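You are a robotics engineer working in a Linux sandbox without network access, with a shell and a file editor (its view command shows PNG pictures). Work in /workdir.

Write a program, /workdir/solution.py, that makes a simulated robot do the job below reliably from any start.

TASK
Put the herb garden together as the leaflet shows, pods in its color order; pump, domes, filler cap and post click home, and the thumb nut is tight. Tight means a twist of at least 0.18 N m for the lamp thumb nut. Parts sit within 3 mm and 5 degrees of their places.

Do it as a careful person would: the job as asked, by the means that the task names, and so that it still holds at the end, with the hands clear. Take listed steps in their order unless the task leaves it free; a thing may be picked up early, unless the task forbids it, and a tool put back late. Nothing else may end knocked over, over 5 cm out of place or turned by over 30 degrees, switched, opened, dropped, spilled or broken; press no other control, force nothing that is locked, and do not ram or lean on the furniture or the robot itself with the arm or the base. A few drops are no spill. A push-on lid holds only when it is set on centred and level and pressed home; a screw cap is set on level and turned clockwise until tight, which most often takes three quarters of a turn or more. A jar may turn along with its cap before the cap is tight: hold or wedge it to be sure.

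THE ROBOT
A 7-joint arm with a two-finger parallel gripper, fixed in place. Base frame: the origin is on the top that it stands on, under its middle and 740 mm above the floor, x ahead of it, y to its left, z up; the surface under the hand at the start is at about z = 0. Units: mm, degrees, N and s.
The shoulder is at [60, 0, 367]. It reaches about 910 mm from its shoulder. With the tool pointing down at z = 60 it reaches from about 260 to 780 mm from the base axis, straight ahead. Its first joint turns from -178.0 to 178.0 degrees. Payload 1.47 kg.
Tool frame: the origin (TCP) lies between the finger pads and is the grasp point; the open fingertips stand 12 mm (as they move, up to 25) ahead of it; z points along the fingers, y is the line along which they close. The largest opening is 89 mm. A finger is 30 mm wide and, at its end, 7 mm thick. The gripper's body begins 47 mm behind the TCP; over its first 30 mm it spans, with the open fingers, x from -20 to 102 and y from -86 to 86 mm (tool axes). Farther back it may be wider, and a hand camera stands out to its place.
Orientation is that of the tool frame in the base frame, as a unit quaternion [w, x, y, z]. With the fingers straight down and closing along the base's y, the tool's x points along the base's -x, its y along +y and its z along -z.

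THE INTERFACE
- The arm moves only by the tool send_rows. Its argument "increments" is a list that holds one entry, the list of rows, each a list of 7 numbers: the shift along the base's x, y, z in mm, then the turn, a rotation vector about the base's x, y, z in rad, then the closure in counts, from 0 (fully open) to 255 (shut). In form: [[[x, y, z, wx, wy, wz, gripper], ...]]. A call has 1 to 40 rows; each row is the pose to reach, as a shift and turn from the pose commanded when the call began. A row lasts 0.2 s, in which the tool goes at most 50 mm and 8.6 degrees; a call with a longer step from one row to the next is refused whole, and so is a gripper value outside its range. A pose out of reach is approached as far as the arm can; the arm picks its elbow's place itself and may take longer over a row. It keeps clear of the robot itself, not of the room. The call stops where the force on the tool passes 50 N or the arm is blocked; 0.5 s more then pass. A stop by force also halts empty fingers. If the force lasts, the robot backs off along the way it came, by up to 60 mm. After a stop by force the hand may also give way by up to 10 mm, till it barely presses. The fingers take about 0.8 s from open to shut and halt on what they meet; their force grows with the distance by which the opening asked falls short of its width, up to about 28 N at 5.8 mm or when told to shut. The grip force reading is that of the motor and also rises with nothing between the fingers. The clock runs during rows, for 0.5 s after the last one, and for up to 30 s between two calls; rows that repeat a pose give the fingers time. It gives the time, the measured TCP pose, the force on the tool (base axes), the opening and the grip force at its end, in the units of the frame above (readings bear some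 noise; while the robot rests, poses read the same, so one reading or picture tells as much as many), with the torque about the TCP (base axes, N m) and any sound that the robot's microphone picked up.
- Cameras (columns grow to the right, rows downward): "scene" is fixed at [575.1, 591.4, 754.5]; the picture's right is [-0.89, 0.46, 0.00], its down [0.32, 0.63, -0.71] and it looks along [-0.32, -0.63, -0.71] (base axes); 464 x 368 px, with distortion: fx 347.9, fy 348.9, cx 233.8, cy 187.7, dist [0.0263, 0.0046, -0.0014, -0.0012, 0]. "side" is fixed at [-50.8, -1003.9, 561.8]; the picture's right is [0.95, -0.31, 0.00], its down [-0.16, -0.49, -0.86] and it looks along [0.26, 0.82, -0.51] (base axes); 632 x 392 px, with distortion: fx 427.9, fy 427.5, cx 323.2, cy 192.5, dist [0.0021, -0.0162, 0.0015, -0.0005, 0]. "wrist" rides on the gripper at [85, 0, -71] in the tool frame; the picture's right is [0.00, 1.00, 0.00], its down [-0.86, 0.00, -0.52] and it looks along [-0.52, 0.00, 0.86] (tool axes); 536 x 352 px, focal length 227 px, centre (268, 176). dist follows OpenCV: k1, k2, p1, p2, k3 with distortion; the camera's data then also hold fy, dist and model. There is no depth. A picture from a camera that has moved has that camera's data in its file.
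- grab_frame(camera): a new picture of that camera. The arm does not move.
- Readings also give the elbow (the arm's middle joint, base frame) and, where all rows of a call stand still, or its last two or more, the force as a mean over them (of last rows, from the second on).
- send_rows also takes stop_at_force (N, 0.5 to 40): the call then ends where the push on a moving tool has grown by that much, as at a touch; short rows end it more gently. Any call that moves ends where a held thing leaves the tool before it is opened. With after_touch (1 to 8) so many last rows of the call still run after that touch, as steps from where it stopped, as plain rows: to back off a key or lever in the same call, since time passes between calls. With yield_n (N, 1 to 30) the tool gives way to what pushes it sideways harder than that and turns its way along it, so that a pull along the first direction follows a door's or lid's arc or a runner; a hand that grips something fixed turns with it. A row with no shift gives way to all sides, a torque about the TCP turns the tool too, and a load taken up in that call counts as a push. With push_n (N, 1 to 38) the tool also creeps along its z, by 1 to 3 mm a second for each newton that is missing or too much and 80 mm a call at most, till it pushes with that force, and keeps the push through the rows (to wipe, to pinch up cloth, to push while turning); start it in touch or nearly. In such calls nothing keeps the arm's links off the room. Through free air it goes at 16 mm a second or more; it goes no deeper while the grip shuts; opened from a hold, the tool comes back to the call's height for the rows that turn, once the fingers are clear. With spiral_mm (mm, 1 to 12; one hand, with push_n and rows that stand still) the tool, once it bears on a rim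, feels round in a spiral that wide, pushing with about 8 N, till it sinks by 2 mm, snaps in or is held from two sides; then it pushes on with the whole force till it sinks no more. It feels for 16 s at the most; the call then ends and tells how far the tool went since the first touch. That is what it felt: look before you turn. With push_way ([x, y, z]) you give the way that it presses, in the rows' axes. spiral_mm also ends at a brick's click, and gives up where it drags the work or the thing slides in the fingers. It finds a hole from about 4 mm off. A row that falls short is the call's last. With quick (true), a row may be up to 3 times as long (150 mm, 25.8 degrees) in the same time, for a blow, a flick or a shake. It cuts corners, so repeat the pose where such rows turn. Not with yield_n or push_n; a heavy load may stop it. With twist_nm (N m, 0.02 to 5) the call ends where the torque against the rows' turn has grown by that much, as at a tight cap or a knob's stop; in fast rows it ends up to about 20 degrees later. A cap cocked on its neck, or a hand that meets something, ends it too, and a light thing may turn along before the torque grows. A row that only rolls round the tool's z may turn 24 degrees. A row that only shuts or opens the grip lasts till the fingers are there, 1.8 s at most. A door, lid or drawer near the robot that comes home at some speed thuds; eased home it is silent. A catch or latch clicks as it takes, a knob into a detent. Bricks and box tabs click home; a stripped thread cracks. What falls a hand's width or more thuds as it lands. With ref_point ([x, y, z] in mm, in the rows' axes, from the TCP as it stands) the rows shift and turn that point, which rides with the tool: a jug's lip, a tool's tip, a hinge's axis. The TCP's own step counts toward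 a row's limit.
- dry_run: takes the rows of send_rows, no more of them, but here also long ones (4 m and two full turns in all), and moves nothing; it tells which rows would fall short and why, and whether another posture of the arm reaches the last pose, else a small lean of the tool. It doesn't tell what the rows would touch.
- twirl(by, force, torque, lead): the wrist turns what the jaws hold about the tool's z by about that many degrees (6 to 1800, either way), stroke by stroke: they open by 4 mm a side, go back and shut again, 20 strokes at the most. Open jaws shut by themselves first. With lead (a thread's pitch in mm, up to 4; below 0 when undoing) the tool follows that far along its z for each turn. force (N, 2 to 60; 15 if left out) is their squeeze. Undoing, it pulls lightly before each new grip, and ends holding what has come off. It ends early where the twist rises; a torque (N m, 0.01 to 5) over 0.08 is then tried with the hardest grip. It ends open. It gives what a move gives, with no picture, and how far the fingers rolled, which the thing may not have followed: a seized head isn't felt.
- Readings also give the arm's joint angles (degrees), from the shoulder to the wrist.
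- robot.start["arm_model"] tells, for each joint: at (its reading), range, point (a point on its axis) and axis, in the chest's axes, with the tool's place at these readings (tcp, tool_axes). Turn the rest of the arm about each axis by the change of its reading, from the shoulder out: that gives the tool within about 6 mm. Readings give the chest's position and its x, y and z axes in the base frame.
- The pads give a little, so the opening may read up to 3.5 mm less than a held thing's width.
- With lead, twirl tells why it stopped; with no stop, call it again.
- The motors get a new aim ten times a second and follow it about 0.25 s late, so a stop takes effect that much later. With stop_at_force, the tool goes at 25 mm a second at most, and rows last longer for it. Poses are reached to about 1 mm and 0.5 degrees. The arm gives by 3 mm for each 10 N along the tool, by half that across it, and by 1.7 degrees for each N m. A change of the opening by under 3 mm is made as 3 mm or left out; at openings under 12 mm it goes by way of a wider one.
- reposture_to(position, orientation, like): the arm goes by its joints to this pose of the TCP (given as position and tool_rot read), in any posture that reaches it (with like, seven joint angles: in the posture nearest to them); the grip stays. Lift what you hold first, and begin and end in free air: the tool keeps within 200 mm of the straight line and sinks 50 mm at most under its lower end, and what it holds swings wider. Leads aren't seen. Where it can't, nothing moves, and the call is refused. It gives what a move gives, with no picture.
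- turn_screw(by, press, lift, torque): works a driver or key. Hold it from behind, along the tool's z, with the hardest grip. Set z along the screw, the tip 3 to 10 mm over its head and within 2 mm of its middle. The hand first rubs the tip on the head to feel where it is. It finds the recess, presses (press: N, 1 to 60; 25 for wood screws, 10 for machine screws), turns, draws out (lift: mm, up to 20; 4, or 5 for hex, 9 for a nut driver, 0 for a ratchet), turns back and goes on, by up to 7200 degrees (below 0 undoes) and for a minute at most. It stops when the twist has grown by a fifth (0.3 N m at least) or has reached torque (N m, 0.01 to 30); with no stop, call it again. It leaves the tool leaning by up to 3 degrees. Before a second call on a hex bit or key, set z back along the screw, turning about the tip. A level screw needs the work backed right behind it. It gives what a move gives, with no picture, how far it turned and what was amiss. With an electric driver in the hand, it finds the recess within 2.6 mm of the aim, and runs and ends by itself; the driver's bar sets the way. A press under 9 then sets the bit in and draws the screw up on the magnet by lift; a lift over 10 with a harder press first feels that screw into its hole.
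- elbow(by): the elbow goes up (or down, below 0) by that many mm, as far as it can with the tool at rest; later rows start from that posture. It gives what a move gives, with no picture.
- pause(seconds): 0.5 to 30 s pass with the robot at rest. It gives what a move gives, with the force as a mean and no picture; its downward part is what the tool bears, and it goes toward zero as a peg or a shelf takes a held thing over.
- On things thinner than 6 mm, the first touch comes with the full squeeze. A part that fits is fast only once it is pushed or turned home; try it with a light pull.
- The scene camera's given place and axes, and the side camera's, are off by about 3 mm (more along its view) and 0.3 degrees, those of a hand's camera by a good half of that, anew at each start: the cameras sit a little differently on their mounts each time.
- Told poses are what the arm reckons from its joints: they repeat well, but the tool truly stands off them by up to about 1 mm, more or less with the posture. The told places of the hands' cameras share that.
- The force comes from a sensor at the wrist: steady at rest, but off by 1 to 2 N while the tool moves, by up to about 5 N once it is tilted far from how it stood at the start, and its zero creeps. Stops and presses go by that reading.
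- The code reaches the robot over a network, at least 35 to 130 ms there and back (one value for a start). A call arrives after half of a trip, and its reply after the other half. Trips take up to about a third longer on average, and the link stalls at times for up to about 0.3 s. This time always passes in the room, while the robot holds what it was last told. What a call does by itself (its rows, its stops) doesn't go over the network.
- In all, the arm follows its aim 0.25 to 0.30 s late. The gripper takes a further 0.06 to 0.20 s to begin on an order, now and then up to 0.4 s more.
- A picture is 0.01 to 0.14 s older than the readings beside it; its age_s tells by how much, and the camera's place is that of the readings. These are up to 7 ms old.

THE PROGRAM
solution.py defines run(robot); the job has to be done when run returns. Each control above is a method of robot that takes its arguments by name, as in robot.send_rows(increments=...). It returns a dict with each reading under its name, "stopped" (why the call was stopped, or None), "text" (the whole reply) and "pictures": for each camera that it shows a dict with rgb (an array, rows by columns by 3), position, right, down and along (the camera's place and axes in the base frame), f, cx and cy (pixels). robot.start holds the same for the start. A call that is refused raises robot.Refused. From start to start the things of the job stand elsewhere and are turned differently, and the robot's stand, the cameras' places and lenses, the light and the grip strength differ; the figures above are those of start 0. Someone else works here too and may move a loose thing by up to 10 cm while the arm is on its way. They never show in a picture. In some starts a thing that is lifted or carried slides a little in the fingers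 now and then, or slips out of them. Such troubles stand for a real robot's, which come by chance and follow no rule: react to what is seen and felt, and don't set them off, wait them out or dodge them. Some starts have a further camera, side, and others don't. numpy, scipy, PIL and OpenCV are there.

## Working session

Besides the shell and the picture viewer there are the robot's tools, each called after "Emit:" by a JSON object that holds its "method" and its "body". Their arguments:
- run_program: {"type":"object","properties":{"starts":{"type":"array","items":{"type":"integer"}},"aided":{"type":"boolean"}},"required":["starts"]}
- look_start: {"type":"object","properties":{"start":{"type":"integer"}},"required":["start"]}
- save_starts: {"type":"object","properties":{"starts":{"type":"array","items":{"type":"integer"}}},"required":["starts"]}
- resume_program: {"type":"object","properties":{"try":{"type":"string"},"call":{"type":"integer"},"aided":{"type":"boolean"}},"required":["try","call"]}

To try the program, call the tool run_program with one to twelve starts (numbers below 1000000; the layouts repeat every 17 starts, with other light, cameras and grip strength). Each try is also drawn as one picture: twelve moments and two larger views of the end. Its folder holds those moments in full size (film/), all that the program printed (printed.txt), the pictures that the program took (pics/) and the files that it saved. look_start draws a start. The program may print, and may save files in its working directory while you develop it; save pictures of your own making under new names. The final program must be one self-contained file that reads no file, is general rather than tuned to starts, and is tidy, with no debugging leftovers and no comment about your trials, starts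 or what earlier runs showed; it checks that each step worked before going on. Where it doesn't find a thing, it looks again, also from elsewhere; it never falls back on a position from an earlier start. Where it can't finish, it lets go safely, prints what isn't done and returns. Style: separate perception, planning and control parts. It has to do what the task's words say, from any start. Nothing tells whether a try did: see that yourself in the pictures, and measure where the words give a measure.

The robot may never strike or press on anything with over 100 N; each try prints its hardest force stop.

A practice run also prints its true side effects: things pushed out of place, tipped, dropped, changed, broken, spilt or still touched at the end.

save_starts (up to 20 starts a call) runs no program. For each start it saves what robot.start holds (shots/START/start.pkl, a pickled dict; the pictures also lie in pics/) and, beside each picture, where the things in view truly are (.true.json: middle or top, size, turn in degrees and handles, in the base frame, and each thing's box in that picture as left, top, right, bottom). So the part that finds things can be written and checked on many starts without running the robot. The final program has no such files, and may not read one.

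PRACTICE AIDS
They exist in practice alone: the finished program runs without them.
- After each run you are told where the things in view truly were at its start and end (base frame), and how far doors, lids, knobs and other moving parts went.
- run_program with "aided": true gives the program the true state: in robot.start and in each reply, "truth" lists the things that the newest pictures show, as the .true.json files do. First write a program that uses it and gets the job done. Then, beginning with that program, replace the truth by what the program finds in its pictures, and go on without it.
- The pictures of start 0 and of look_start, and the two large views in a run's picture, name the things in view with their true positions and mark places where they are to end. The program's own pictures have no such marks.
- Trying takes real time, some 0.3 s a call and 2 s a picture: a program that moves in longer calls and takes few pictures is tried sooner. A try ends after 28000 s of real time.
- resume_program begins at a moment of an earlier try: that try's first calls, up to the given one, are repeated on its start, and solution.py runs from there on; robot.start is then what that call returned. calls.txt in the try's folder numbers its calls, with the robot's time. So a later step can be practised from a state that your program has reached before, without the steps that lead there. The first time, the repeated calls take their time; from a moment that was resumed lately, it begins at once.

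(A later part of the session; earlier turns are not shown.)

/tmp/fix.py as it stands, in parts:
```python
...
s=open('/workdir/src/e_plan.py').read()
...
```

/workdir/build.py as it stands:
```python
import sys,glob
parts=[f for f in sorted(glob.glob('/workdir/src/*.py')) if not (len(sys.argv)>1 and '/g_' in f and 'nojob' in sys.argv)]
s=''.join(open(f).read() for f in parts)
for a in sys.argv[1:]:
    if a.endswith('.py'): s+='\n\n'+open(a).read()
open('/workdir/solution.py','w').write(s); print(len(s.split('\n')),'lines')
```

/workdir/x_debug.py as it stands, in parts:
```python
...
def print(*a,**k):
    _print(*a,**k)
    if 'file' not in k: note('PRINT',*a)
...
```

```bash
cd /workdir && ls shots | head -3; find . -name "*.true.json" | head -2; f=$(find . -name "*.true.json" | head -1); [ -n "$f" ] && head -c 700 $f; cat x_debug.py
```

```text
0
1
10
./shots/3/pics/000_wrist.true.json
./shots/3/pics/000_side.true.json
{"time_s": 0.0, "things": [{"name": "herb garden tank", "centre": [332.0, 56.0, 44.0], "size": [310.0, 162.0, 88.0], "yaw": -37.0, "tilt": 0, "foot_top_z": [0.0, 88.0], "box": [173, 0, 378, 153]}, {"name": "planting deck", "centre": [188.0, 275.0, 18.0], "size": [310.0, 130.0, 35.0], "yaw": 45.0, "tilt": 0, "foot_top_z": [0.0, 35.0], "box": [477, 0, 536, 40]}, {"name": "grow basket", "centre": [581.0, -232.0, 29.0], "size": [49.0, 49.0, 57.0], "yaw": 34.0, "tilt": 0, "foot_top_z": [0.0, 57.0], "box": [113, 173, 148, 205]}, {"name": "basil seed pod", "centre": [698.0, -325.0, 32.0], "size": [30.0, 30.0, 64.0], "yaw": -178.0, "tilt": 0, "foot_top_z": [0.0, 64.0], "box": [87, 220, 119, 251]}, {import pickle,time as _t
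_log=open('log.txt','w',buffering=1); _T0=_t.time(); _N=[0,0.0]
def note(*a):
    with np.printoptions(precision=1,suppress=True,linewidth=200): _print('[%4.0f %4.0f]'%(_N[1],_t.time()-_T0),*a,file=_log)
_print=print
def print(*a,**k):
    _print(*a,**k)
    if 'file' not in k: note('PRINT',*a)
def _wrap(owner,name,after=None,before=None):
    f=getattr(owner,name) if owner else globals()[name]
    def g(*a,**k):
        b=before(*a,**k) if before else None
        r=f(*a,**k)
        try:
            if after: after(r,b,*a,**k)
        except Exception as e: note('LOGERR',name,repr(e))
        return r
    setattr(owner,name,g) if owner else globals().__setitem__(name,g)
_TRUTH=[None]; _LAST=[None]; _FS=[]
def _rd(self,reply):
    _N[1]=reply['time']; _LAST[0]=reply; _FS.append(np.round(reply['force']).astype(int).tolist())
    if reply.get('heard') or (reply.get('stopped') and 'as was asked' not in reply['stopped']): note('   reply',reply.get('heard'),reply.get('stopped'),'w',reply['gripper_width'],np.round(reply['joint angles']) if 'blocked' in str(reply.get('stopped')) else '')
_wrap(Arm,'_read',before=_rd)
_TR=[]
def _pic(r,b,self): _N[0]+=1; _TR.append(('pic',_N[0],self.tool,self.opening,[(t.kind.name,t.pose) for t in (_J[0].scene.things if _J[0].scene else [])],_J[0].load and (_J[0].load.kind.name,_J[0].load.in_hand),self.mount.error,self.mount.balance,_TRUTH[0])); pickle.dump(_TR,open('trace.pkl','wb'))
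def _picture(self):
    r=self.robot.grab_frame(camera='wrist'); _TRUTH[0]=r.get('truth'); return r['pictures']['wrist'],self.tool,self.opening
Arm.picture=_picture
_wrap(Arm,'picture',_pic)
_J=[None]
_wrap(Job,'__init__',lambda r,b,self,robot:_J.__setitem__(0,self))
def _st(self): return 'z%.1f F%s w%.1f %s'%(self.tool[2,3],np.round(self.force),self.opening,(self.stopped or '')[16:34])
_wrap(Arm,'feel',lambda r,b,self,goal,*a,**k:note('  feel',r,'off',np.round(self.tool[:3,3]-goal[:3,3],1),_st(self)))
_wrap(Arm,'lean_on',lambda r,b,self,f,*a,**k:note('  push',f,k,'moved',np.round(self.tool[:3,3]-b,1),_st(self)),lambda self,*a,**k:self.tool[:3,3].copy())
_wrap(Arm,'grasp',lambda r,b,self,*a:note('  grasp',_st(self)))
_wrap(Arm,'twirl',lambda r,b,self,*a:note('  twirl',_st(self),np.round(self.joints),_LAST[0].get('fingers rolled'),_LAST[0].get('torque')))
_wrap(Arm,'swing',lambda r,b,self,j:np.abs(self.joints-j).max()>6 and note('  swing off',np.round(self.joints-j)))
def _sa(r,b,scene,thing,views,*a): note('  sight pic',_N[0],thing.kind.name,'m%.2f s%.2f n%d'%(r.match,r.fit.support,r.fit.count),'d',np.round(r.thing.middle-thing.middle,1)[:2],'%.1f'%wrap(yaw_of(r.thing.pose)-yaw_of(thing.pose)))
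_wrap(None,'sight_again',_sa)
_AL=[None]
_wrap(None,'align',lambda r,b,things,*a:len(_AL)<2 and _AL.append(r))
def _mb(sc,base,*a,**k): del _AL[1:]; return (sc.built[0].pose,base.pose)
_wrap(None,'measure_garden',lambda r,b,sc,base,p,*a,**k:note('  garden pic',_N[0],r,'s%.2f n%d'%(_AL[1].support,_AL[1].count),'tank',np.round(carry(sc.built[0].pose@inverse(b[0]),p)-p,1)[:2],'%.1f'%wrap(yaw_of(sc.built[0].pose)-yaw_of(b[0])),'base',np.round(carry(base.pose@inverse(b[1]),p)-p,1)[:2]),_mb)
def _fo(r,b,self,views):
    v=views[0]; d=v.tool@self.in_hand; e=v.tool@self.gripped
    note('  slide',np.round(d[:3,3]-e[:3,3],1),np.round(np.degrees(rotvec(d[:3,:3]@e[:3,:3].T)),1),'s%.2f n%d'%(_AL[-1].support,_AL[-1].count) if _AL[-1] else '')
_wrap(Load,'follow',_fo,lambda *a:_AL.__delitem__(slice(1,None)))
_wrap(None,'plan_step',lambda r,b,sc,step,parts:parts and note('plan',step.name,r and ('%.1f tilt %d at'%(r.strain,round(180-lean_of(r.grip.frame))),np.round(r.part.middle[:2]).tolist(),'' if r.target.is_seat else 'stage lean %d'%lean_of(r.target.pose),'lean %d'%lean_of(r.part.pose))))
def _sv(r,b,self):
    sc=self.scene; note('survey',_N[0],'pics lack',[k.name for k in sc.lacking()],[s.name for s in self.steps[6:10]],'mount',np.round(self.arm.mount.error,2).tolist())
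    pickle.dump((sc.outline,[(t.kind.name,t.pose) for t in sc.things if t.kind in KIT]),open('scene.pkl','wb'))
_wrap(Job,'survey',_sv)
_wrap(Job,'press',before=lambda self,step:note(' press',step.name))
_wrap(Job,'look_for',lambda r,b,self,k:note(' looked; lack',[k.name for k in self.scene.lacking()]),lambda self,k:note(' look_for',k.name,self.lost_at))
_wrap(Arm,'bear_down',lambda r,b,self,f,*a:note('  bear',f,'k%.1f'%stiffness_at(self.tool),'moved',np.round(self.tool[:3,3]-b,1),str(_FS).replace(' ','')),lambda self,*a:(_FS.clear(),self.tool[:3,3].copy())[1])
_wrap(None,'find_again',lambda r,b,sc,g,*a:note('  find_again',g[0].kind.name,r,np.round(g[0].middle-b,1)),lambda sc,g,*a:g[0].middle)
def _ga(r,b,self,c,rad,n):
    for s in r[:3]: note('   cand pic',_N[0],len(self.clues),'views',s.thing.kind.name,'m%.2f s%.2f'%(s.match,s.fit.support),np.round(s.thing.middle),'lean %d'%lean_of(s.thing.pose))
    _SK.append((_N[0],len(self.clues),self.kind.name,c,rad,[(s.match,s.fit.support,s.thing.pose) for s in r])); pickle.dump(_SK,open('seek.pkl','wb'))
_SK=[]
_wrap(Seeker,'sightings',_ga)
_wrap(Job,'touch_top',lambda r,b,self,step,*a:note('  top %.1f'%r,step.fast))
class _Robot:
    def __init__(s,r): s.r=r
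    def __getattr__(s,n):
        f=getattr(s.r,n)
        if n!='reposture_to': return f
        def g(**k):
            try: return f(**k)
            except s.r.Refused as e: note('   refused',str(e)[:160],np.round(_J[0].arm.joints),np.round(k['like'])); raise
        return g
_run=run
def run(robot):
    import traceback
    try: _run(_Robot(robot))
    except Exception: note('CRASH',traceback.format_exc()); _print('CRASH')
```

```bash
cd /workdir && cat src/g_job.py
```

```text
# =============================================================================
# 5. The job
# =============================================================================

TOUCH = 5.0                 # N, the push that counts as a touch
FULL_PUSH = 40.0            # N, more than any part needs to click
PUSH_IN_GRIP = {DOME: 8.0, PUMP: 22.0, CAP: 22.0, POST: 22.0}   # N, what the grip passes on without sliding
DOME_SQUEEZE = 5.0          # by how much the jaws shut on a dome, which must not be squeezed hard
LOOSE_WEIGHT = {DOME: 0.33, CAP: 0.9, NUT: 1.2, PUMP: 2.0, POST: 2.6}    # N, more than a part weighs without its base
PROUD = 4.0                 # a part that stands higher than this above its seat sits badly
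NUT_TWIST, NUT_LEAD = 0.27, 1.25
ASLANT = (10, 0, -10, LOOK_DOWN, 25)    # the tilts, best first, from which it shows how a part lies
INSERTIONS = 2              # how often a part is offered to its seat in one grip

# A spiral would swing these parts in the fingers, or drag the garden along; they peck for their holes, so finely (mm).
PECK_PITCH = {GAUGE: 1.0, POST: 1.0, LAMP: 0.9, NUT: 0.7}
PECKS, GOLDEN_ANGLE = 48, 137.5

# Levels above which the hand travels: over anything at all, and over the small loose parts wherever they may be.
OVER_ALL, OVER_PARTS = Thing(TABLE, upright(0, 0, 268)), Thing(TABLE, upright(0, 0, 66))

INNER_RING = survey_ring(390, 450, np.linspace(-115, 85, 9), 90)
OUTER_RINGS = (survey_ring(600, 410, np.linspace(-100, 100, 11), -90),
               survey_ring(330, 420, np.linspace(-100, 100, 8), -90),
               survey_ring(560, 410, np.linspace(-110, 110, 11), 90))


def shut_on(kind, grip):
    """The opening toward which the jaws shut on a part."""
    return grip.width - DOME_SQUEEZE if kind is DOME else 0.0


class Job:
    """The arm, what it knows of the table, and what it holds."""

    def __init__(self, robot):
        self.arm, self.scene, self.load, self.steps = Arm(robot), None, None, []
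        self.aim = None         # the tool pose that the hand last made for
        self.lost_at = None     # where to look first for a part that has gone missing

    def attempt(self, name, action, tries):
        """Does an action, and after each trouble anew; tells whether it came through."""
        for _ in range(tries):
            self.aim = None
            try:
                action()
                return True
            except Trouble as trouble:
                print(f"{name}: {trouble}")
                if self.aim is not None and not isinstance(trouble, Dropped):
                    self.scene.shunned.append(self.aim)
        return False

    # ---- Getting about ----

    @property
    def hand(self):
        return Hand(self.load.grip.width, self.load.kind, self.load.in_hand) if self.load else Hand(self.arm.opening)

    def travel(self, goal, level=OVER_PARTS):
        """Goes through free air to a pose; from a posture that has no way there, the arm is eased first."""
        arm, things = self.arm, [*(self.scene.things if self.scene else [Thing(STAND, np.eye(4))]), level]
        stations = route(arm.joints, goal, self.hand, things)
        if stations is None and np.isfinite(strain_at(goal, arm.opening, things)):
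            self.rise_to(HIGH_UP)
            arm.follow(way_to_ease(arm.joints, self.hand, things))
            stations = route(arm.joints, goal, self.hand, things)
        if stations is None:
            raise Trouble("there is no free way")
        for joints in stations:
            arm.swing(joints)

    def approach(self, stop):
        """Travels to where the way in to a stop begins."""
        self.aim = stop.tool
        self.travel(stop.way_in[-1])

    def leave(self, corners, planned_start):
        """Follows a way out that was planned from a pose close to the tool's."""
        error = inverse(planned_start) @ self.arm.tool
        tools = [tool @ error for tool in (planned_start, *corners)]
        if not self.arm.follow([tool for a, b in zip(tools, tools[1:]) for tool in between(a, b, 14, 4)]):
            raise Trouble(f"the way out was blocked ({self.arm.stopped})")

    def get_clear(self):
        """Brings the hand from wherever it is into free air."""
        arm = self.arm
        if self.hand.gaps(arm.tool, [*self.scene.things, OVER_PARTS], 25).min() < (20 if self.load else 6):
            if not self.load:
                arm.set_jaws(min(arm.opening + 8, FULL_OPENING))
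            arm.shift(8 * UP)
            corners = way_out(arm.tool, LIFT, self.hand, self.scene.things) or [raised(arm.tool, LIFT)]
            self.leave(corners, arm.tool)

    def rise_to(self, height):
        """Goes straight up to a height, or as far as the arm can."""
        if self.arm.tool[2, 3] < height:
            self.arm.follow(between(self.arm.tool, raised(self.arm.tool, height - self.arm.tool[2, 3]), 30))

    # ---- Looking ----

    def tour(self, ring):
        """Pictures from those poses of a ring that can be reached over the table, beginning at its nearer end."""
        scene, pictures = self.scene, []
        if scene:
            ring = [tool for tool in ring if scene.on_table(tool[None, :3, 3], 110)[0]]
        blind = not scene or scene.lacking(TALL)
        self.arm.set_jaws(FULL_OPENING)
        for tool in ring[::-1] if ring and apart(ring[-1], self.arm.tool) < apart(ring[0], self.arm.tool) else ring:
            try:
                self.rise_to(HIGH_UP if blind else 150)
                self.travel(tool, OVER_ALL if blind else OVER_PARTS)
                pictures.append(self.arm.picture())
            except Trouble as trouble:
                print(f"a view is left out: {trouble}")
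        return pictures

    def views_from(self, ring):
        return [View(*picture, self.arm.mount) for picture in self.tour(ring)]

    def views_at(self, point, distance, count, tilts=(LOOK_DOWN, 0, -35), subject=()):
        """Views of a point from up to so many different sides."""
        views, yaws = [], list(range(0, 360, 30))
        self.arm.set_jaws(FULL_OPENING)
        while len(views) < count:
            tool = plan_view(point, distance, [*self.scene.things, OVER_PARTS], yaws, tilts, subject)
            if tool is None:
                break
            yaws = [yaw for yaw in yaws if abs(wrap(yaw - yaw_of(tool) - 180)) > 70]
            try:
                self.travel(tool)
                views.append(self.arm.look())
            except Trouble as trouble:
                print(f"a view is left out: {trouble}")
                self.get_clear()
        return views

    def survey(self):
        """Finds the table, the kit and the leaflet, and reads the pods' order."""
        self.scene, mount = None, self.arm.mount
        pictures = self.tour(INNER_RING)
        if not pictures:
            raise Trouble("the arm cannot look over the table")
        mount.balance_on_wood([picture for picture, _, _ in pictures])
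        views = [View(*picture, mount) for picture in pictures]
        outline = table_outline(views)
        if outline is None:
            raise Trouble("the table cannot be made out")
        scene = self.scene = Scene(outline)
        for ring in OUTER_RINGS:
            views += self.views_from(ring)
            read_table(scene, views, mount)
            if not scene.lacking():
                break
        if scene.lacking(TALL):
            raise Trouble(f"the {scene.lacking(TALL)[0].name} cannot be found")
        leaflet = scene.first(LEAFLET)
        order = read_order(views, leaflet)
        if order is None:
            panel = carry(leaflet.pose, LEAFLET_PODS.mean(axis=0))
            order = read_order(self.views_at(panel, 200, 3, (20, 0, 35, LOOK_DOWN), [leaflet]), leaflet)
        if order is None:
            raise Trouble("the pods' order cannot be read from the leaflet")
        self.steps = leaflet_steps(scene.first(TANK), order)

    def forget(self, part):
        self.scene.loose.remove(part)
        self.lost_at = part.middle

    def pick_out(self, kind, views, centre=(0, 0, 0), radius=1000.0):
        """Adds a part to the scene if the views seem to show it, and views from close by bear that out."""
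        scene = self.scene
        if kind in IN_HOLDER and scene.all_of(HOLDER):
            look_in_holder(scene, views)
        if kind is POST and scene.lacking([POST]):
            find_standing_post(scene, views, centre, radius)
        for guess in Seeker(scene, kind, views).sightings(centre, radius, 5)[:3] if scene.lacking([kind]) else ():
            if guess.score > 0.55 and scene.lacking([kind]):
                scene.loose.append(guess.thing)
                close_by = self.views_at(guess.thing.middle, 150 + kind.radius, 3, ASLANT, [guess.thing])
                scene.loose.remove(guess.thing)
                sightings = Seeker(scene, kind, close_by + views).sightings(guess.thing.middle, kind.radius + 20, 2)
                if sightings and sightings[0].score > 0.8:
                    scene.add(right_way_round(scene, sightings[0].thing, close_by))

    def look_for(self, kind):
        """Looks for a part that the scene lacks: where it was lost, then over the whole table. Gives what is found."""
        scene, centre, views, known = self.scene, self.lost_at, [], list(self.scene.loose)
        self.lost_at = None
        if centre is not None:
            views = self.views_at(np.r_[centre[:2], 30], 350, 3, (-5, LOOK_DOWN, 10, -35))
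            if scene.built[0].distance(np.array([[*centre[:2], 40]]))[0] < 70:
                locate_garden(scene, scene.built[0].middle, views)
            self.pick_out(kind, views, centre, 300)
        for ring in (INNER_RING, *OUTER_RINGS):
            if scene.lacking([kind]):
                views = views[-12:] + self.views_from(ring)
                self.pick_out(kind, views)
        return [part for part in scene.loose if part.kind is kind and part not in known]

    # ---- Taking a part ----

    def measure(self, part):
        """Measures a loose part from where the hand is; gives how far that has moved it."""
        sighting, before = sight_again(self.scene, part, [self.arm.look()]), part.middle
        if not present(sighting, 0.45):
            raise Trouble("the part is not where it was")
        part.pose = sighting.thing.pose
        return np.linalg.norm(part.middle - before)

    def take(self, transfer, by_feel=False):
        """Takes a part as planned and lifts it. If that fails, the part is looked for anew."""
        arm, part, grip, stop = self.arm, transfer.part, transfer.grip, transfer.pick
        unplace = inverse(part.pose)
        arm.set_jaws(grip.wide)
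        self.approach(stop)
        try:
            doubtful = not by_feel and (self.measure(part) > 3 or len(stop.way_in) > 1)
            for corner in stop.way_in[::-1]:
                arm.glide(part.pose @ unplace @ corner, 10)
            if doubtful:
                self.measure(part)
                arm.glide(part.pose @ unplace @ stop.way_in[0], 10)
            if not arm.feel(part.pose @ unplace @ stop.tool, TOUCH):
                raise Trouble("the fingers met something on their way to the part")
            arm.settle(part.pose @ unplace @ stop.tool)
            arm.grasp(grip, shut_on(part.kind, grip))
        finally:
            self.forget(part)
        self.load = Load(Thing(part.kind, part.pose @ stop.spin), grip, arm.look(), self.scene.blinds)
        self.lost_at = None
        self.leave(stop.way_out, stop.tool)

    def fetch(self, step):
        """Gets a part for a step into the hand, in a grip with which it can be fitted."""
        scene, first_choice = self.scene, []
        if self.lost_at is not None or not scene.loose_of(step.kind):
            first_choice = self.look_for(step.kind)
        for _ in range(4):
            transfer = plan_step(scene, step, first_choice) or plan_step(scene, step, scene.loose_of(step.kind))
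            if transfer is None:
                for part in scene.loose_of(step.kind):
                    self.forget(part)
                raise Trouble("no part for it can be found and reached")
            self.take(transfer)
            if transfer.target.is_seat:
                return
            first_choice = [self.set_down(transfer.target)]
            if transfer.grip.least < transfer.grip.width:
                self.forget(first_choice[0])
                first_choice = self.look_for(step.kind)
        raise Trouble("the part cannot be got into the right grip")

    # ---- Setting a part down ----

    def hover(self, target):
        """Carries the part over a target and sees, against two backgrounds, how it sits in the fingers.
        Gives the stop there and the views."""
        arm, stop = self.arm, plan_put(self.scene, self.load.kind, self.load.grip, target)
        if stop is None:
            self.load.attempts = INSERTIONS
            raise Trouble("the part cannot be set down in this grip")
        self.approach(stop)
        views = [arm.look()]
        self.rise_to(arm.tool[2, 3] + 30)
        views.append(arm.look())
        self.load.follow(views)
        return stop, views

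    def let_go(self):
        self.arm.set_jaws(self.load.grip.loose)
        self.load = None

    def set_down(self, target):
        """Sets the part down at a target that is not its seat, and gives it as it stands there."""
        arm, part = self.arm, Thing(self.load.kind, target.pose)
        stop, _ = self.hover(target)
        goal = target.pose @ stop.spin @ inverse(self.load.in_hand)
        arm.glide(raised(goal, target.hover), 14)
        if arm.feel(raised(goal, 20), TOUCH):
            arm.feel(raised(goal, -8), 3, 2)
        if arm.above(goal) > 12 * (1 + self.load.refusals):
            self.load.refusals += 1
            raise Trouble("the part meets something on its way down")
        self.let_go()
        self.scene.loose.append(part)
        self.leave(stop.way_out, stop.tool)
        return part

    def put_aside(self):
        """Sets the part down wherever there is room. How it has come to rest will be looked at anew; only the post,
        which is tall and hard to see, stays in the scene."""
        target = plan_aside(self.scene, self.load.thing(self.arm.tool), self.load.grip, self.load.origin)
        if target is None:
            self.load.attempts = 0
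            raise Trouble("there is no room to set the part down")
        part = self.set_down(target)
        if part.kind is not POST:
            self.forget(part)

    # ---- Fitting a part ----

    def lower(self, step, goal):
        """Lowers the part toward its seat until it touches; gives how far it stands above the seat then."""
        arm = self.arm
        if arm.feel(raised(goal, step.entry + 4), TOUCH):
            arm.settle(raised(goal, step.entry + 4))
            arm.feel(raised(goal, -3), TOUCH, 3)
        return arm.above(goal)

    def lay_in(self, step, goal):
        """Lays the deck in the tank; while its lip meets the rim, it is tried a little to each side."""
        for offset in 1.7 * self.load.attempts * np.array([(0, 0), (-1, 0), (1, 0), (0, -1), (0, 1)]):
            height = self.lower(step, shifted(goal, step.target.pose[:3, :2] @ offset))
            if height < step.rim:
                return
            self.arm.shift(10 * UP)
            if height > step.entry + 3:
                break
        raise Trouble("the deck does not go into the tank")

    def peck(self, step, goal):
        """Tries a part at places ever further round the one where it has missed its hole."""
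        arm, clear = self.arm, max(self.arm.above(goal), step.entry) + 3.5
        for number in range(1, PECKS):
            aim = shifted(goal, PECK_PITCH[step.kind] * np.sqrt(number) * turn("z", GOLDEN_ANGLE * number)[:, 0])
            arm.follow([raised(arm.tool, clear - arm.above(goal)), raised(aim, clear)])
            arm.feel(raised(aim, -3), TOUCH, 2.5)
            if arm.above(goal) < step.rim:
                return

    def push_in(self, step, goal):
        """Brings the part into its hole and down to its seat, as firmly as the grip allows."""
        arm, unladen = self.arm, self.arm.force
        if self.lower(step, goal) > step.rim and not arm.clicked:
            if step.kind in PECK_PITCH:
                self.peck(step, goal)
            else:
                arm.feel_round(unladen)
        if 6 < arm.above(goal) < step.rim and not arm.clicked:
            arm.feel(raised(arm.tool, -arm.above(goal)), 2 * TOUCH, 3)
        if arm.above(goal) < step.rim and (step.kind in CLICKING or arm.above(goal) > 1.5):
            arm.bear_down(PUSH_IN_GRIP.get(step.kind, 2 * TOUCH), arm.above(goal) + 1.5, unladen)
        if arm.above(goal) > min(step.rim + 1, 8) and not self.is_home(step):
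            raise Trouble(f"the part stops {arm.above(goal):.0f} mm above its seat")

    def set_on_stud(self, step, goal):
        """Sets the nut on the post's stud. Only once it has sunk over the tip will it stay when the jaws open."""
        if self.lower(step, goal) > step.rim:
            self.peck(step, goal)
        if self.arm.above(goal) > step.rim:
            raise Trouble("the nut does not go onto the stud")
        self.arm.lean_on(4)

    def insert(self, step):
        """Carries the part over its seat, measures both, and lets it go in the seat."""
        arm, scene, load = self.arm, self.scene, self.load
        load.attempts += 1
        stop, views = self.hover(step.target)
        doubt = 0.5 if step.kind is DECK else 2.0       # the deck hides most of the tank
        held = [load.thing(view.tool) for view in views]
        if not measure_garden(scene, step.base.part, step.target.pose[:3, 3], views, held, doubt):
            self.rise_to(arm.tool[2, 3] + 120)
            if not find_again(scene, scene.built, [arm.look()], [load.thing(arm.tool)]):
                load.attempts = INSERTIONS
            raise Trouble("the garden is not where it was")
        goal = step.target.pose @ stop.spin @ inverse(load.in_hand)
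        arm.glide(raised(goal, step.hover), 10)
        arm.sounds.clear()
        if step.kind is NUT:
            self.set_on_stud(step, goal)
            self.load = None
            self.build_in(step)
            self.turn_nut(step)
        else:
            (self.lay_in if step.kind is DECK else self.push_in)(step, goal)
            self.let_go()
            self.build_in(step)
        self.leave(stop.way_out, stop.tool)

    def build_in(self, step):
        step.part = Thing(step.kind, step.target.pose)
        self.scene.built.append(step.part)

    def unseat(self, step):
        """Notes that a step's part is not in its seat after all."""
        self.scene.built.remove(step.part)
        self.lost_at, step.part, step.proud, step.fast = step.part.middle, None, None, False

    def check(self, step):
        """Makes sure by pictures, from other sides too if need be, that the part is in its seat."""
        if not (seated(self.scene, step.part, [self.arm.look()])
                or seated(self.scene, step.part, self.views_at(step.part.middle, 240, 2))):
            step.proud = PROUD / 2
            raise Trouble("the part is not seen in its seat")

    def measure_tank(self):
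        """Measures the tank, which the pump's push may have shoved, before the deck comes to hide it."""
        self.rise_to(170)
        locate_garden(self.scene, self.scene.built[0].middle, [self.arm.look()])

    def retrieve(self, step):
        """Takes a part that seems to sit badly off its seat again, unless its base would come along."""
        part = Thing(step.kind, raised(step.target.pose, step.proud))
        transfer = to_seat(self.scene.without(step.part), part, step, np.inf)
        if transfer and step.kind in LOOSE_WEIGHT and self.holds_under_pull(transfer):
            step.fast, step.proud = step.proud < PROUD, None
            return
        self.unseat(step)
        if transfer:
            self.scene.loose.append(part)
            self.take(transfer, by_feel=True)
            self.load.attempts = INSERTIONS

    # ---- Making a part fast ----

    def is_home(self, step):
        """Whether a part is known to be fast. Its click may come at any time, even as the hand lets go."""
        return step.fast or (step.kind in CLICKING and self.arm.clicked)

    def holds_under_pull(self, transfer):
        """Lifts a part a little in its seat and puts it back; tells whether more than its own weight came along."""
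        arm, kind, grip, stop = self.arm, transfer.part.kind, transfer.grip, transfer.pick
        arm.set_jaws(grip.wide)
        self.approach(stop)
        for corner in stop.way_in[::-1]:
            arm.glide(corner, 10)
        if not arm.feel(stop.tool, TOUCH):
            self.get_clear()
            return False
        unladen = arm.weigh()
        arm.set_jaws(shut_on(kind, grip))
        arm.shift(5 * UP, 1.5)
        weight = arm.weigh() - unladen
        arm.feel(stop.tool, 2 * TOUCH, 1.5)
        arm.set_jaws(grip.wide)
        self.leave(stop.way_in, stop.tool)
        return weight > LOOSE_WEIGHT[kind]

    def touch_top(self, step, force=0.0):
        """Sets the fingertips on a part in its seat and, unless it sits badly, presses with a force.
        Gives how far the part stands above its seat at the end."""
        arm, stop = self.arm, plan_touch(self.scene, step)
        if stop is None:
            raise Trouble("the part's top cannot be reached")
        self.approach(stop)
        arm.set_jaws(CROWNS[step.kind][0])
        arm.glide(raised(stop.tool, 22), 10)
        unladen = arm.force
        missing = arm.feel(raised(stop.tool, -5), TOUCH, 3)
        if force and not missing and arm.above(stop.tool) < PROUD:
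            arm.bear_down(force, PROUD + 2, unladen)
        height = arm.above(stop.tool)
        if missing:
            self.unseat(step)
        self.leave(stop.way_in, stop.tool)
        if missing:
            raise Trouble("the part is not in its seat")
        return height

    def press(self, step):
        """Presses a part home, twice if need be; it has to click."""
        height = self.touch_top(step, FULL_PUSH)
        if height < PROUD and not self.is_home(step):
            height = self.touch_top(step, FULL_PUSH)
        if not self.is_home(step):
            step.proud = max(height, 0.0)
            raise Trouble(f"the part does not click and stands {step.proud:.1f} mm above its seat")

    def turn_nut(self, step):
        """Turns the nut between the jaws until it is tight or the arm has wound itself up, and lets it go."""
        arm, posture = self.arm, self.arm.joints
        for _ in range(4):
            step.fast = arm.twirl(720, NUT_TWIST, NUT_LEAD)
            if arm.stopped or arm.opening < 25 or np.abs(arm.joints - posture)[:6].max() > 30:
                break
        arm.set_jaws(50)

    def tighten(self, step):
        """Goes on with the nut until it is tight and all the way down; one that has jammed higher up comes off."""
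        arm, grip = self.arm, min(grips_of(NUT, (0,)), key=lambda grip: grip.drawback)
        for _ in range(4):
            height = self.touch_top(step)
            if step.fast and height < 2.5:
                return
            stop = plan_pick(self.scene.without(step.part), Thing(NUT, raised(step.target.pose, max(height, 0))), grip)
            if stop is None:
                break
            arm.set_jaws(grip.wide)
            self.approach(stop)
            if not arm.feel(stop.tool, TOUCH):
                break
            if step.fast:
                arm.twirl(-1080, 2 * NUT_TWIST, -NUT_LEAD)
                arm.set_jaws(grip.wide)
                step.proud = step.entry
                raise Trouble("the nut has jammed on its way down")
            self.turn_nut(step)
            self.leave(stop.way_in, stop.tool)
        raise Trouble("the nut is not tight yet")

    # ---- A step as a whole ----

    def advance(self, step):
        """Does what is left of a step, from whatever state a trouble has left."""
        if self.load and self.arm.held_width is None:
            fallen, self.load = self.load.thing(self.arm.tool), None
            self.lost_at = fallen.middle
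            if apart(fallen.pose, step.target.pose) < 20:
                self.build_in(step)
        self.get_clear()
        if step.proud is not None:
            self.retrieve(step)
        if self.load and self.load.attempts >= INSERTIONS:
            self.put_aside()
            middle = self.scene.built[0].middle
            locate_garden(self.scene, middle, self.views_at(middle, 380, 2))
        if step.part is None:
            if not self.load:
                self.fetch(step)
            self.insert(step)
        if step.kind is NUT:
            self.tighten(step)
        elif not self.is_home(step):
            self.check(step)
            if step.kind in CLICKING:
                self.press(step)
        if step.kind is PUMP:
            self.measure_tank()
        step.done = True
        self.arm.sounds.clear()

    def stand_down(self):
        """Sets down what the hand holds and brings the hand clear."""
        if self.arm.held_width is None:
            self.load = None
        self.get_clear()
        if self.load:
            self.put_aside()

    def give_up_load(self):
        """Lowers what the hand still holds onto whatever is under it, and lets it go there."""
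        if self.load and self.arm.held_width is not None:
            self.arm.feel(raised(self.arm.tool, -self.arm.tool[2, 3]), TOUCH)
            self.let_go()
            self.rise_to(HIGH_UP)

    def withdraw(self):
        """Takes the hand well away from the work."""
        corners = way_out(self.arm.tool, LIFT, self.hand, self.scene.things)
        if corners:
            self.leave(corners, self.arm.tool)


def run(robot):
    """Surveys the table and takes the leaflet's steps in their order, up to one that cannot be done."""
    job = Job(robot)
    if not job.attempt("survey", job.survey, 3):
        print("Not done: nothing is put together.")
        return
    for step in job.steps:
        if not job.attempt(step.name, functools.partial(job.advance, step), 12):
            if not job.attempt("standing down", job.stand_down, 3):
                job.attempt("letting go", job.give_up_load, 2)
            break
    job.attempt("withdrawing", job.withdraw, 1)
    undone = ", ".join(step.name for step in job.steps if not step.done)
    print(f"Not done: {undone}." if undone else "The herb garden is put together.")
```

```bash
cd /workdir && cat src/f_ctrl.py
```

```text
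# =============================================================================
# 4. Control
# =============================================================================

class Trouble(Exception):
    """A step went otherwise than planned; the job looks again and tries anew."""


class Dropped(Trouble):
    """The part has left the fingers."""


def counts_for(opening):
    """The gripper's closure for an opening."""
    return float(np.interp(opening, (0, 19.6, 36.4, 88.8), (255, 200, 150, 0)))


def stiffness_at(tool):
    """About how hard (N for each mm) the arm presses down; it is much stiffer near its base."""
    return float(np.clip(3.3 * (420 / np.linalg.norm(tool[:2, 3] - SHOULDER[:2])) ** 2, 2.5, 25))


class Arm:
    """The robot's calls, with the readings of the last one."""

    def __init__(self, robot):
        self.robot, self.mount = robot, Mount()
        self.closure = 0.0
        self.held_width = None      # the opening at which a part is held
        self.sounds = []
        self._read(robot.start)

    def _read(self, reply):
        w, x, y, z = reply["tool_rot"]
        self.tool = pose(reply["position"], Rotation.from_quat([x, y, z, w]).as_matrix())
        self.joints = np.array(reply["joint angles"])
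        self.opening = reply["gripper_width"]
        self.force, self.stopped = np.array(reply["force"]), reply.get("stopped")
        if reply.get("heard"):
            self.sounds.append(str(reply["heard"]))
        if self.held_width is not None and self.opening < self.held_width - 2:
            self.held_width = None
            raise Dropped("the part has left the fingers")

    def _call(self, name, **arguments):
        try:
            reply = getattr(self.robot, name)(**arguments)
        except self.robot.Refused as refusal:
            raise Trouble(f"the robot refused a move ({refusal})") from None
        self._read(reply)

    @property
    def clicked(self):
        return any("snap" in sound or "click" in sound for sound in self.sounds)

    def above(self, tool):
        return self.tool[2, 3] - tool[2, 3]

    def picture(self):
        return self.robot.grab_frame(camera="wrist")["pictures"]["wrist"], self.tool, self.opening

    def look(self):
        return View(*self.picture(), self.mount)

    def _rows(self, tools, **options):
        back = self.tool[:3, :3].T
        rows = [[*(tool[:3, 3] - self.tool[:3, 3]), *rotvec(tool[:3, :3] @ back), self.closure] for tool in tools]
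        self._call("send_rows", increments=[np.array(rows).tolist()], **options)

    def follow(self, tools, **options):
        """Runs through poses, in as many calls as it takes; tells whether the last one was reached."""
        tools, misses = list(tools), 0
        while tools:
            tools[:1] = between(self.tool, tools[0], 48, 8.4)
            turns = np.array([np.linalg.norm(rotvec(tool[:3, :3] @ self.tool[:3, :3].T)) for tool in tools[:40]])
            count = int(np.argmax(np.r_[turns > 2.6, True]))
            self._rows(tools[:count], **options)
            missed = not close(self.tool, tools[count - 1], 6)
            misses += missed
            if self.stopped or misses > 1 or not close(self.tool, tools[count - 1], 20):
                return False
            del tools[:count - missed]
        return True

    def glide(self, goal, step=20.0):
        """Goes straight to a pose, a step in each row."""
        if not self.follow(between(self.tool, goal, step)):
            raise Trouble(f"a straight move fell short ({self.stopped})")

    def settle(self, goal):
        """Takes out what is left between the tool and a pose nearby."""
        for _ in range(2):
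            if not close(self.tool, goal, 0.35):
                self.glide(goal, 10)

    def feel(self, goal, force, step=4.0):
        """Goes straight to a pose, but stops at a touch; tells whether it got there. A stop counts as a touch
        once it has come twice at one place."""
        step = min(step, max(16 / stiffness_at(goal), 1.0))
        for _ in range(4):
            before = self.tool
            if self.follow(between(self.tool, goal, step), stop_at_force=force):
                return True
            if close(self.tool, goal, 1) or close(self.tool, before, 1.5) or "blocked" in str(self.stopped):
                break
            step = min(step, 2.0) if close(self.tool, goal, 30) else step
        return close(self.tool, goal, 1)

    def shift(self, by, step=8.0):
        """Moves by an offset, whatever the tool is bearing on."""
        self._rows(between(self.tool, shifted(self.tool, by), step))

    def lean_on(self, force, **options):
        """Keeps a light push straight down for a moment."""
        self._rows([self.tool] * 8, push_n=force, push_way=[0, 0, -1], **options)

    def feel_round(self, unladen):
        """Feels round in a spiral for the hole that the held part has just missed."""
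        self.lean_on(9, spiral_mm=5)
        bearing = self.force[2] - unladen[2]
        if bearing > 3:
            self.shift((bearing - 1.5) / stiffness_at(self.tool) * UP)

    def bear_down(self, force, depth, unladen):
        """Presses straight down in small steps, giving way sideways, until it has reached a force or a depth or
        something clicks; then it takes the push off again."""
        start, asked = self.tool[:3, 3], np.zeros(3)
        for _ in range(80):
            push, moved = self.force - unladen, self.tool[:3, 3] - start
            if self.clicked or push[2] > force - 1.5 or moved[2] < -depth:
                break
            step = np.r_[0.1 * push[:2] - 0.5 * moved[:2], -min(7, force - push[2]) / stiffness_at(self.tool)]
            self.shift(step)
            asked += step
            if self.stopped:
                return
        if asked.any():
            self.shift(self.tool[:3, 3] - start - asked)

    def weigh(self):
        """The downward force on the tool, as a mean over some small moves, since each leaves an error of its own."""
        here, forces = self.tool, []
        for _ in range(6):
            self._rows([raised(here, 1.5), here, here])
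            forces.append(-self.force[2])
        return np.mean(forces)

    def swing(self, joints):
        """Goes straight by the joints to a posture; where that is refused, rows trace the tool's way."""
        goal = forward(joints)[3]
        x, y, z, w = Rotation.from_matrix(goal[:3, :3]).as_quat().tolist()
        try:
            self._read(self.robot.reposture_to(position=goal[:3, 3].tolist(), orientation=[w, x, y, z],
                                               like=joints.tolist()))
        except self.robot.Refused:
            tools = [self.tool, *(forward(angles)[3] for angles in joint_line(self.joints, joints))]
            self.follow([tool for a, b in zip(tools, tools[1:]) for tool in between(a, b, 40, 8)])
        if self.stopped or not close(self.tool, goal, 8):
            raise Trouble(f"the arm fell short of its way ({self.stopped})")

    def set_jaws(self, opening):
        self.held_width = None
        closure = 0.0 if opening >= FULL_OPENING else counts_for(opening)
        if closure != self.closure:
            self.closure = closure
            self._rows([self.tool])

    def grasp(self, grip, opening):
        """Shuts the jaws toward an opening, and makes sure that they have met what the grip is meant for."""
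        self.set_jaws(opening)
        if not grip.least - 4.5 < self.opening < grip.width + 3.5:
            raise Trouble(f"the jaws shut to {self.opening:.0f} mm instead of {grip.width:.0f} mm")
        self.held_width = self.opening

    def twirl(self, degrees, torque, lead):
        """Turns what is between the jaws along its thread; tells whether the twist has risen to the torque."""
        self.held_width = None
        self._call("twirl", by=degrees, torque=torque, lead=lead)
        self.closure = counts_for(self.opening)
        return "twist" in str(self.stopped)
```

```bash
cd /workdir && cp solution.py backup/clean_060.py && python3 build.py x_debug.py
```

```text
3099 lines
```

Emit:
{"method": "run_program", "body": {"starts": [274], "aided": true}}

```text
start 274: the program ran to its end; ended at 1245 s after 716 calls; force stops 0; side effects: none; picture: runs/061_start274/film.png
truly, at the start (base frame, mm): herb garden tank middle [281.0, -306.0, 44.0], turned -82.0 degrees; planting deck middle [311.0, -39.0, 18.0], turned -7.0 degrees; grow basket middle [202.0, -528.0, 29.0], turned -91.0 degrees; basil seed pod middle [180.0, -681.0, 32.0], turned 87.0 degrees; grow basket middle [-2.0, -498.0, 29.0], turned -29.0 degrees; chive seed pod middle [103.0, -359.0, 32.0], turned 18.0 degrees; grow basket middle [113.0, -608.0, 29.0], turned 131.0 degrees; dill seed pod middle [444.0, -657.0, 32.0], turned 105.0 degrees; grow basket middle [215.0, -608.0, 29.0], turned 4.0 degrees; thyme seed pod middle [500.0, -628.0, 32.0], turned -170.0 degrees; water gauge middle [424.0, -583.0, 57.0], turned -97.0 degrees; grow lamp middle [446.0, -310.0, 12.0], turned -90.0 degrees; water pump middle [254.0, -782.0, 20.0], turned 100.0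 degrees; grow dome middle [346.0, 228.0, 19.0], turned 1.0 degrees; grow dome middle [222.0, 102.0, 19.0], turned -114.0 degrees; grow dome middle [349.0, 119.0, 19.0], turned -117.0 degrees
truly, at the end (base frame, mm): herb garden tank middle [281.0, -306.0, 44.0], turned -82.0 degrees; planting deck middle [266.0, -308.0, 97.0], turned -83.0 degrees; grow basket middle [283.0, -271.0, 79.0], turned 23.0 degrees; basil seed pod middle [275.0, -200.0, 86.0], turned -70.0 degrees; grow basket middle [274.0, -199.0, 79.0], turned -23.0 degrees; chive seed pod middle [283.0, -270.0, 86.0], turned 102.0 degrees; grow basket middle [293.0, -342.0, 79.0], turned -10.0 degrees; dill seed pod middle [293.0, -342.0, 86.0], turned -157.0 degrees; grow basket middle [302.0, -413.0, 79.0], turned 71.0 degrees; thyme seed pod middle [301.0, -413.0, 86.0], turned -178.0 degrees; water gauge middle [217.0, -206.0, 81.0], turned -28.0 degrees; grow lamp middle [313.0, -301.0, 232.0], turned -83.0 degrees; water pump middle [261.0, -309.0, 31.0], turned -82.0 degrees; grow dome middle [283.0, -271.0, 114.0], turned -141.0 degrees; grow dome middle [302.0, -413.0, 114.0], turned 118.0 degrees; grow dome middle [293.0, -342.0, 114.0], turned 175.0 degrees
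The herb garden is put together.
```

```bash
cd /workdir && python3 build.py && md5sum solution.py && grep -n "reply" runs/061_start274/log.txt | cut -c1-200 | head -40; diff <(awk '{print $4}' runs/060_start274/calls.txt) <(awk '{print $4}' runs/061_start274/calls.txt) | head -20
```

```text
3021 lines
3473b00fdc4b4d763ccefc5c01414d03  solution.py
25:[ 168  158]    reply snap None w 21.7 
26:[ 170  159]    reply None stopped in row 2: the held thing left the tool; the commanded pose is now the measured one w 14.1 
134:[ 580  565]    reply snap None w 0.0 
150:[ 643  652]    reply snap None w 0.0 
168:[ 708  744]    reply snap None w 0.0 
184:[ 781  844]    reply snap None w 0.0 
210:[ 881  977]    reply snap None w 0.0 
227:[ 946 1081]    reply snap None w 0.0 
262:[1227 1528]    reply None the twist at the wrist rose to the torque asked for w 44.5 
206d205
< send_rows
231d229
< send_rows
289,290d286
< send_rows
< send_rows
316a313
> send_rows
331a329
> send_rows
410,411d407
< send_rows
< send_rows
457d452
< send_rows
481,491d475
< reposture_to
< grab_frame
< reposture_to
```

```bash
cd /workdir && python3 - <<'EOF'
L=[l.split() for l in open('runs/060_start274/calls.txt')]
t=0;out=[]
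for l in L:
    d=float(l[1])-t;t=float(l[1])
    c={'send_rows':'%.1f'%d,'grab_frame':'P','reposture_to':'R','twirl':'TW'}.get(l[3],l[3])
    if len(l)>4: c+='['+' '.join(l[4:])+']'
    if int(l[0])%40==1: out.append('\n%s:'%l[0])
    out.append(c)
print(' '.join(out))
EOF
grep -n "bear" runs/061_start274/log.txt | cut -c1-260; sed -n 15,28p runs/061_start274/log.txt | cut -c1-200
```

```text
1: 0.8 R P R P R P R P R P R P R P R P R P R R R R P 0.9 R P 1.6 R P 0.9 R P 31.5 R P 0.9 4.1 0.8 0.8 
41: 1.3 P 2.1 R R R P 1.1 P 1.4 4.1 3.1 1.2 1.1 1.8 1.7 R R R P 1.0 4.1 0.8 0.8 1.8 P 2.1 R R R P 1.1 P 1.5 5.2 0.9 0.8 1.8 1.1 0.8 
81: 0.9 0.8 0.9 0.8 0.8 1.1 1.0 1.9 P R R R 1.4 1.5 2.5 1.2 0.8 1.1 0.8 0.8 0.9 0.9 0.8 1.6 1.4 1.1 P 1.9 R R P 1.0 7.8 0.9 0.8 1.3 P 2.1 R R 
121: P 1.1 P 2.8 1.6 0.9 0.8 2.2 1.1 1.0 1.9 P 2.6 R P 0.9 4.1 0.8 0.9 1.7 P 2.2 R R R P 1.1 P 1.7 2.2 0.8 0.9 5.2 1.3 1.1 1.8 P 1.9 R P 
161: 0.9 4.1 0.9 0.8 1.8 P 2.2 R R R P 1.1 P 1.8 1.9 0.8 0.8 4.4 1.2 1.0 1.9 P 2.1 R P 0.9 4.1 0.8 0.9 1.2 P 2.2 R R R P 1.1 P 2.0 1.6 
201: 0.8 0.9 4.2 1.4 1.1 1.8 P 1.9 R P 0.9 4.0 0.9 0.8 1.8 P 2.1 R R R P 1.1 P 2.0 1.6 1.0 1.9 4.2 1.1 1.4 2.0 P 2.3 R P 1.0 4.0 0.9 0.8 1.2 
241: P 2.5 R P 1.2 P 2.1 2.3 0.8 0.9 5.9 1.3 1.0 1.9 P 2.1 R P 1.0 4.4 0.9 0.8 1.2 P 2.1 R R R P 1.1 P 3.0 1.9 0.8 0.9 4.9 1.4 1.0 1.8 P 
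281: 3.6 R R R P 1.0 4.0 1.0 0.8 1.3 P 2.1 R R R P 1.2 P 2.5 1.7 0.8 0.9 5.1 1.2 1.2 1.9 P 5.1 R R R P 0.9 3.9 0.8 1.3 P 2.1 R R 
321: R P 1.1 P 2.2 1.7 1.0 0.9 4.8 1.5 1.8 P 8.1 R R R P 0.9 4.1 0.8 0.8 1.5 P 2.1 R R P 1.1 P 2.4 2.3 0.8 0.9 3.4 1.3 0.8 0.9 0.8 0.9 0.8 
361: 0.8 0.9 1.4 1.9 P R 1.4 1.5 2.9 1.2 0.8 0.9 0.8 0.9 0.8 0.8 0.9 0.8 1.5 4.4 R R P 1.7 4.3 0.8 0.9 1.7 P 2.1 R R R R P 1.1 P 2.6 1.7 0.8 
401: 0.8 2.8 1.2 1.0 0.9 0.8 0.8 0.9 0.8 1.1 1.8 P R 1.4 1.5 2.5 1.2 0.8 0.9 0.8 0.9 0.8 0.8 0.9 0.8 1.1 1.4 6.4 R P 1.0 5.6 0.9 0.8 1.8 P 2.3 R R R 
441: R P 1.2 P 2.7 1.7 0.8 0.9 2.9 1.4 0.8 0.9 0.8 0.8 0.9 1.5 1.9 P R 1.4 1.5 2.4 1.3 0.9 0.8 0.8 0.9 0.8 0.8 1.1 1.0 1.4 9.8 R R P 1.2 1.0 2.1 1.2 
481: R P R P R P R P R P R P 14.9 R P 0.9 8.7 5.6 0.9 0.8 1.8 P 2.1 R R R P 1.1 P 3.1 1.7 0.8 0.9 2.7 1.4 0.8 0.9 1.2 1.9 P 
521: R 1.6 1.5 2.4 1.2 0.8 0.9 0.8 0.8 0.9 1.0 1.4 3.4 R R R P 1.0 4.0 0.9 1.0 1.2 P 2.1 R R R P 1.2 P 2.7 2.4 0.9 0.8 7.8 1.2 1.0 1.9 P 2.8 
561: R P 1.0 4.1 0.9 0.8 1.4 P 2.1 R P 1.1 P 3.3 2.5 0.8 0.9 1.8 1.3 0.8 0.9 0.8 0.9 0.8 1.0 1.1 1.8 1.3 R R R P 1.0 4.0 0.9 0.8 1.5 P 2.1 R 
601: P 1.1 P 3.3 1.7 0.8 0.8 3.5 1.4 0.8 0.8 0.9 0.8 0.9 0.8 0.9 1.0 1.0 1.9 P R 1.3 1.4 2.6 1.4 0.8 0.9 0.8 0.8 0.9 0.8 0.9 0.8 0.8 1.3 1.4 2.3 R R P 
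641: 0.9 4.1 0.8 0.9 1.2 P 2.2 R R P 1.1 P 3.7 1.6 0.9 0.8 3.8 1.3 1.6 1.8 P 5.4 R P 0.9 4.1 0.8 0.9 1.2 P 2.2 R R R P 1.1 P 1.4 4.1 3.2 
681: 1.2 1.0 1.9 1.4 R R R P 0.9 4.1 0.8 0.9 1.2 P 2.2 R R R P 1.1 P 3.7 2.4 0.9 1.6 1.6 1.3 2.2 TW TW TW TW 1.0 1.8 R 1.5 1.4 2.8 1.4 1.4 
721: 2.1
18:[ 144  140]   bear 22.0 k4.3 moved [0.2 0.5 0. ] [[-1,1,2],[-2,3,8],[-2,4,15],[-4,3,16],[-2,4,18],[-3,4,21],[-1,0,0]]
27:[ 170  159]   bear 40.0 k4.3 moved [-0.3 -0.2 -1. ] [[-1,1,5],[-1,2,8],[-2,3,13],[-2,3,16],[-3,4,20],[-3,4,23],[-2,2,23],[0,0,1]]
129:[ 562  535]   bear 8.0 k6.8 moved [-0.2  0.4 -0.4] [[0,0,2],[0,0,5],[-1,0,5],[-1,0,5],[0,2,5],[-1,1,8],[0,-1,3]]
135:[ 580  567]   bear 40.0 k6.9 moved [-0.7  0.6 -1.1] [[-1,0,3],[-2,1,5],[-2,1,7],[-3,1,10],[-2,3,12],[-3,2,14],[-1,4,16],[-1,0,1]]
145:[ 624  620]   bear 8.0 k4.7 moved [-1.  -0.7  0.1] [[0,0,4],[0,0,4],[0,1,7],[0,1,1]]
151:[ 644  655]   bear 40.0 k4.7 moved [ 0.2  0.2 -1.3] [[0,0,3],[-1,0,7],[-2,1,9],[-1,2,13],[-3,2,16],[-2,3,20],[-3,2,22],[-2,4,24],[-1,0,3]]
162:[ 690  713]   bear 8.0 k3.4 moved [ 0.1 -0.3  0.3] [[0,0,3],[-1,1,6],[-2,1,8],[0,0,1]]
169:[ 709  747]   bear 40.0 k3.4 moved [ 0.2  0.  -1. ] [[-1,1,4],[-1,2,8],[-2,3,12],[-3,4,16],[-3,4,20],[-2,4,23],[-4,5,26],[0,0,0]]
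179:[ 765  815]   bear 8.0 k2.5 moved [-0.5  0.4  0. ] [[-1,1,5],[-1,2,8],[0,0,1]]
185:[ 782  847]   bear 40.0 k2.5 moved [ 0.3 -0.8 -0.9] [[-1,1,6],[-1,2,10],[-2,3,15],[-2,2,19],[-4,3,24],[0,-1,1]]
205:[ 864  949]   bear 22.0 k2.8 moved [-0.5  0.7  0.1] [[0,-1,3],[-2,3,11],[-2,4,14],[-2,6,20],[-1,4,19],[-2,3,20],[0,0,0]]
211:[ 882  980]   bear 40.0 k2.8 moved [ 0.4 -0.2 -1.1] [[0,1,4],[-1,3,10],[-1,4,14],[-2,5,19],[-2,6,22],[0,0,1]]
222:[ 925 1043]   bear 22.0 k3.4 moved [ 0.1 -1.  -0.2] [[0,0,4],[0,1,7],[-1,1,11],[-1,2,14],[-1,2,17],[-1,1,19],[-1,0,18],[-1,0,20],[1,-1,0]]
228:[ 947 1084]   bear 40.0 k3.4 moved [ 0.7 -0.4 -1.2] [[0,0,4],[0,-1,7],[0,0,10],[0,-1,12],[0,-1,15],[0,-1,18],[0,0,21],[0,0,24],[0,-1,27],[-3,2,31],[0,0,2]]
[ 126  122]   garden pic 21 True s0.77 n252 tank [0.1 0.1] 0.1 base [0.1 0.1]
[ 133  128]   feel True off [-0.3 -1.1  0.5] z62.6 F[ 0.  0. -1.] w52.1 
[ 138  133]   feel False off [ 0.  -0.8  3.9] z52.0 F[-0.  1.  0.] w52.1 : the force on the
[ 144  140]   bear 22.0 k4.3 moved [0.2 0.5 0. ] [[-1,1,2],[-2,3,8],[-2,4,15],[-4,3,16],[-2,4,18],[-3,4,21],[-1,0,0]]
[ 147  142]   garden pic 22 True s0.68 n138 tank [-0.2 -0.3] -0.0 base [-0.2 -0.3]
[ 147  142]   sight pic 22 pump m0.94 s0.66 n52 d [-0.1 -0.5] 0.1
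[ 147  142]  press pump
[ 150  144]   swing off [-24.   0.  24.   0.   1.  -0.  -1.]
[ 154  147]   swing off [ 23.   0. -23.   0.  -1.  -0.   1.]
[ 162  152]   feel False off [-0.  -0.2  6.5] z67.5 F[-0.  0.  0.] w14.1 : the force on the
[ 168  158]    reply snap None w 21.7 
[ 170  159]    reply None stopped in row 2: the held thing left the tool; the commanded pose is now the measured one w 14.1 
[ 170  159]   bear 40.0 k4.3 moved [-0.3 -0.2 -1. ] [[-1,1,5],[-1,2,8],[-2,3,13],[-2,3,16],[-3,4,20],[-3,4,23],[-2,2,23],[0,0,1]]
[ 171  160]   top 0.5 False
```

```bash
cd /workdir && n=$(head -495 runs/060_start274/calls.txt | grep -c grab_frame); echo $n; ls runs/060_start274/pics | sed -n 1,8p; f=$(printf "runs/060_start274/pics/%03d_wrist" $n); cat $f.json | cut -c1-400; cat > solution.py <<'EOF'
def run(robot):
    print({k:v for k,v in robot.start.items() if k not in ('pictures','arm_model','truth')})
EOF
python3 -c "
import cv2,numpy as np
n=$n
cv2.imwrite('v/s.png',np.hstack([cv2.imread('runs/060_start274/pics/%03d_wrist.png'%i) for i in (n-7,n,n+1)]))"
```

```text
91
000_scene.json
000_scene.png
000_side.json
000_side.png
000_wrist.json
000_wrist.png
003_wrist.json
003_wrist.pngcat: runs/060_start274/pics/091_wrist.json: No such file or directory
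[ WARN:0@0.010] global loadsave.cpp:275 findDecoder imread_('runs/060_start274/pics/084_wrist.png'): can't open/read file: check file path/integrity
[ WARN:0@0.010] global loadsave.cpp:275 findDecoder imread_('runs/060_start274/pics/091_wrist.png'): can't open/read file: check file path/integrity
[ WARN:0@0.010] global loadsave.cpp:275 findDecoder imread_('runs/060_start274/pics/092_wrist.png'): can't open/read file: check file path/integrity
Traceback (most recent call last):
  File "<string>", line 4, in <module>
    cv2.imwrite('v/s.png',np.hstack([cv2.imread('runs/060_start274/pics/%03d_wrist.png'%i) for i in (n-7,n,n+1)]))
    ~~~~~~~~~~~^^^^^^^^^^^^^^^^^^^^^^^^^^^^^^^^^^^^^^^^^^^^^^^^^^^^^^^^^^^^^^^^^^^^^^^^^^^^^^^^^^^^^^^^^^^^^^^^^^^
cv2.error: OpenCV(4.12.0) :-1: error: (-5:Bad argument) in function 'imwrite'
> Overload resolution failed:
>  - img data type = object is not supported
>  - Expected Ptr<cv::UMat> for argument 'img'
```

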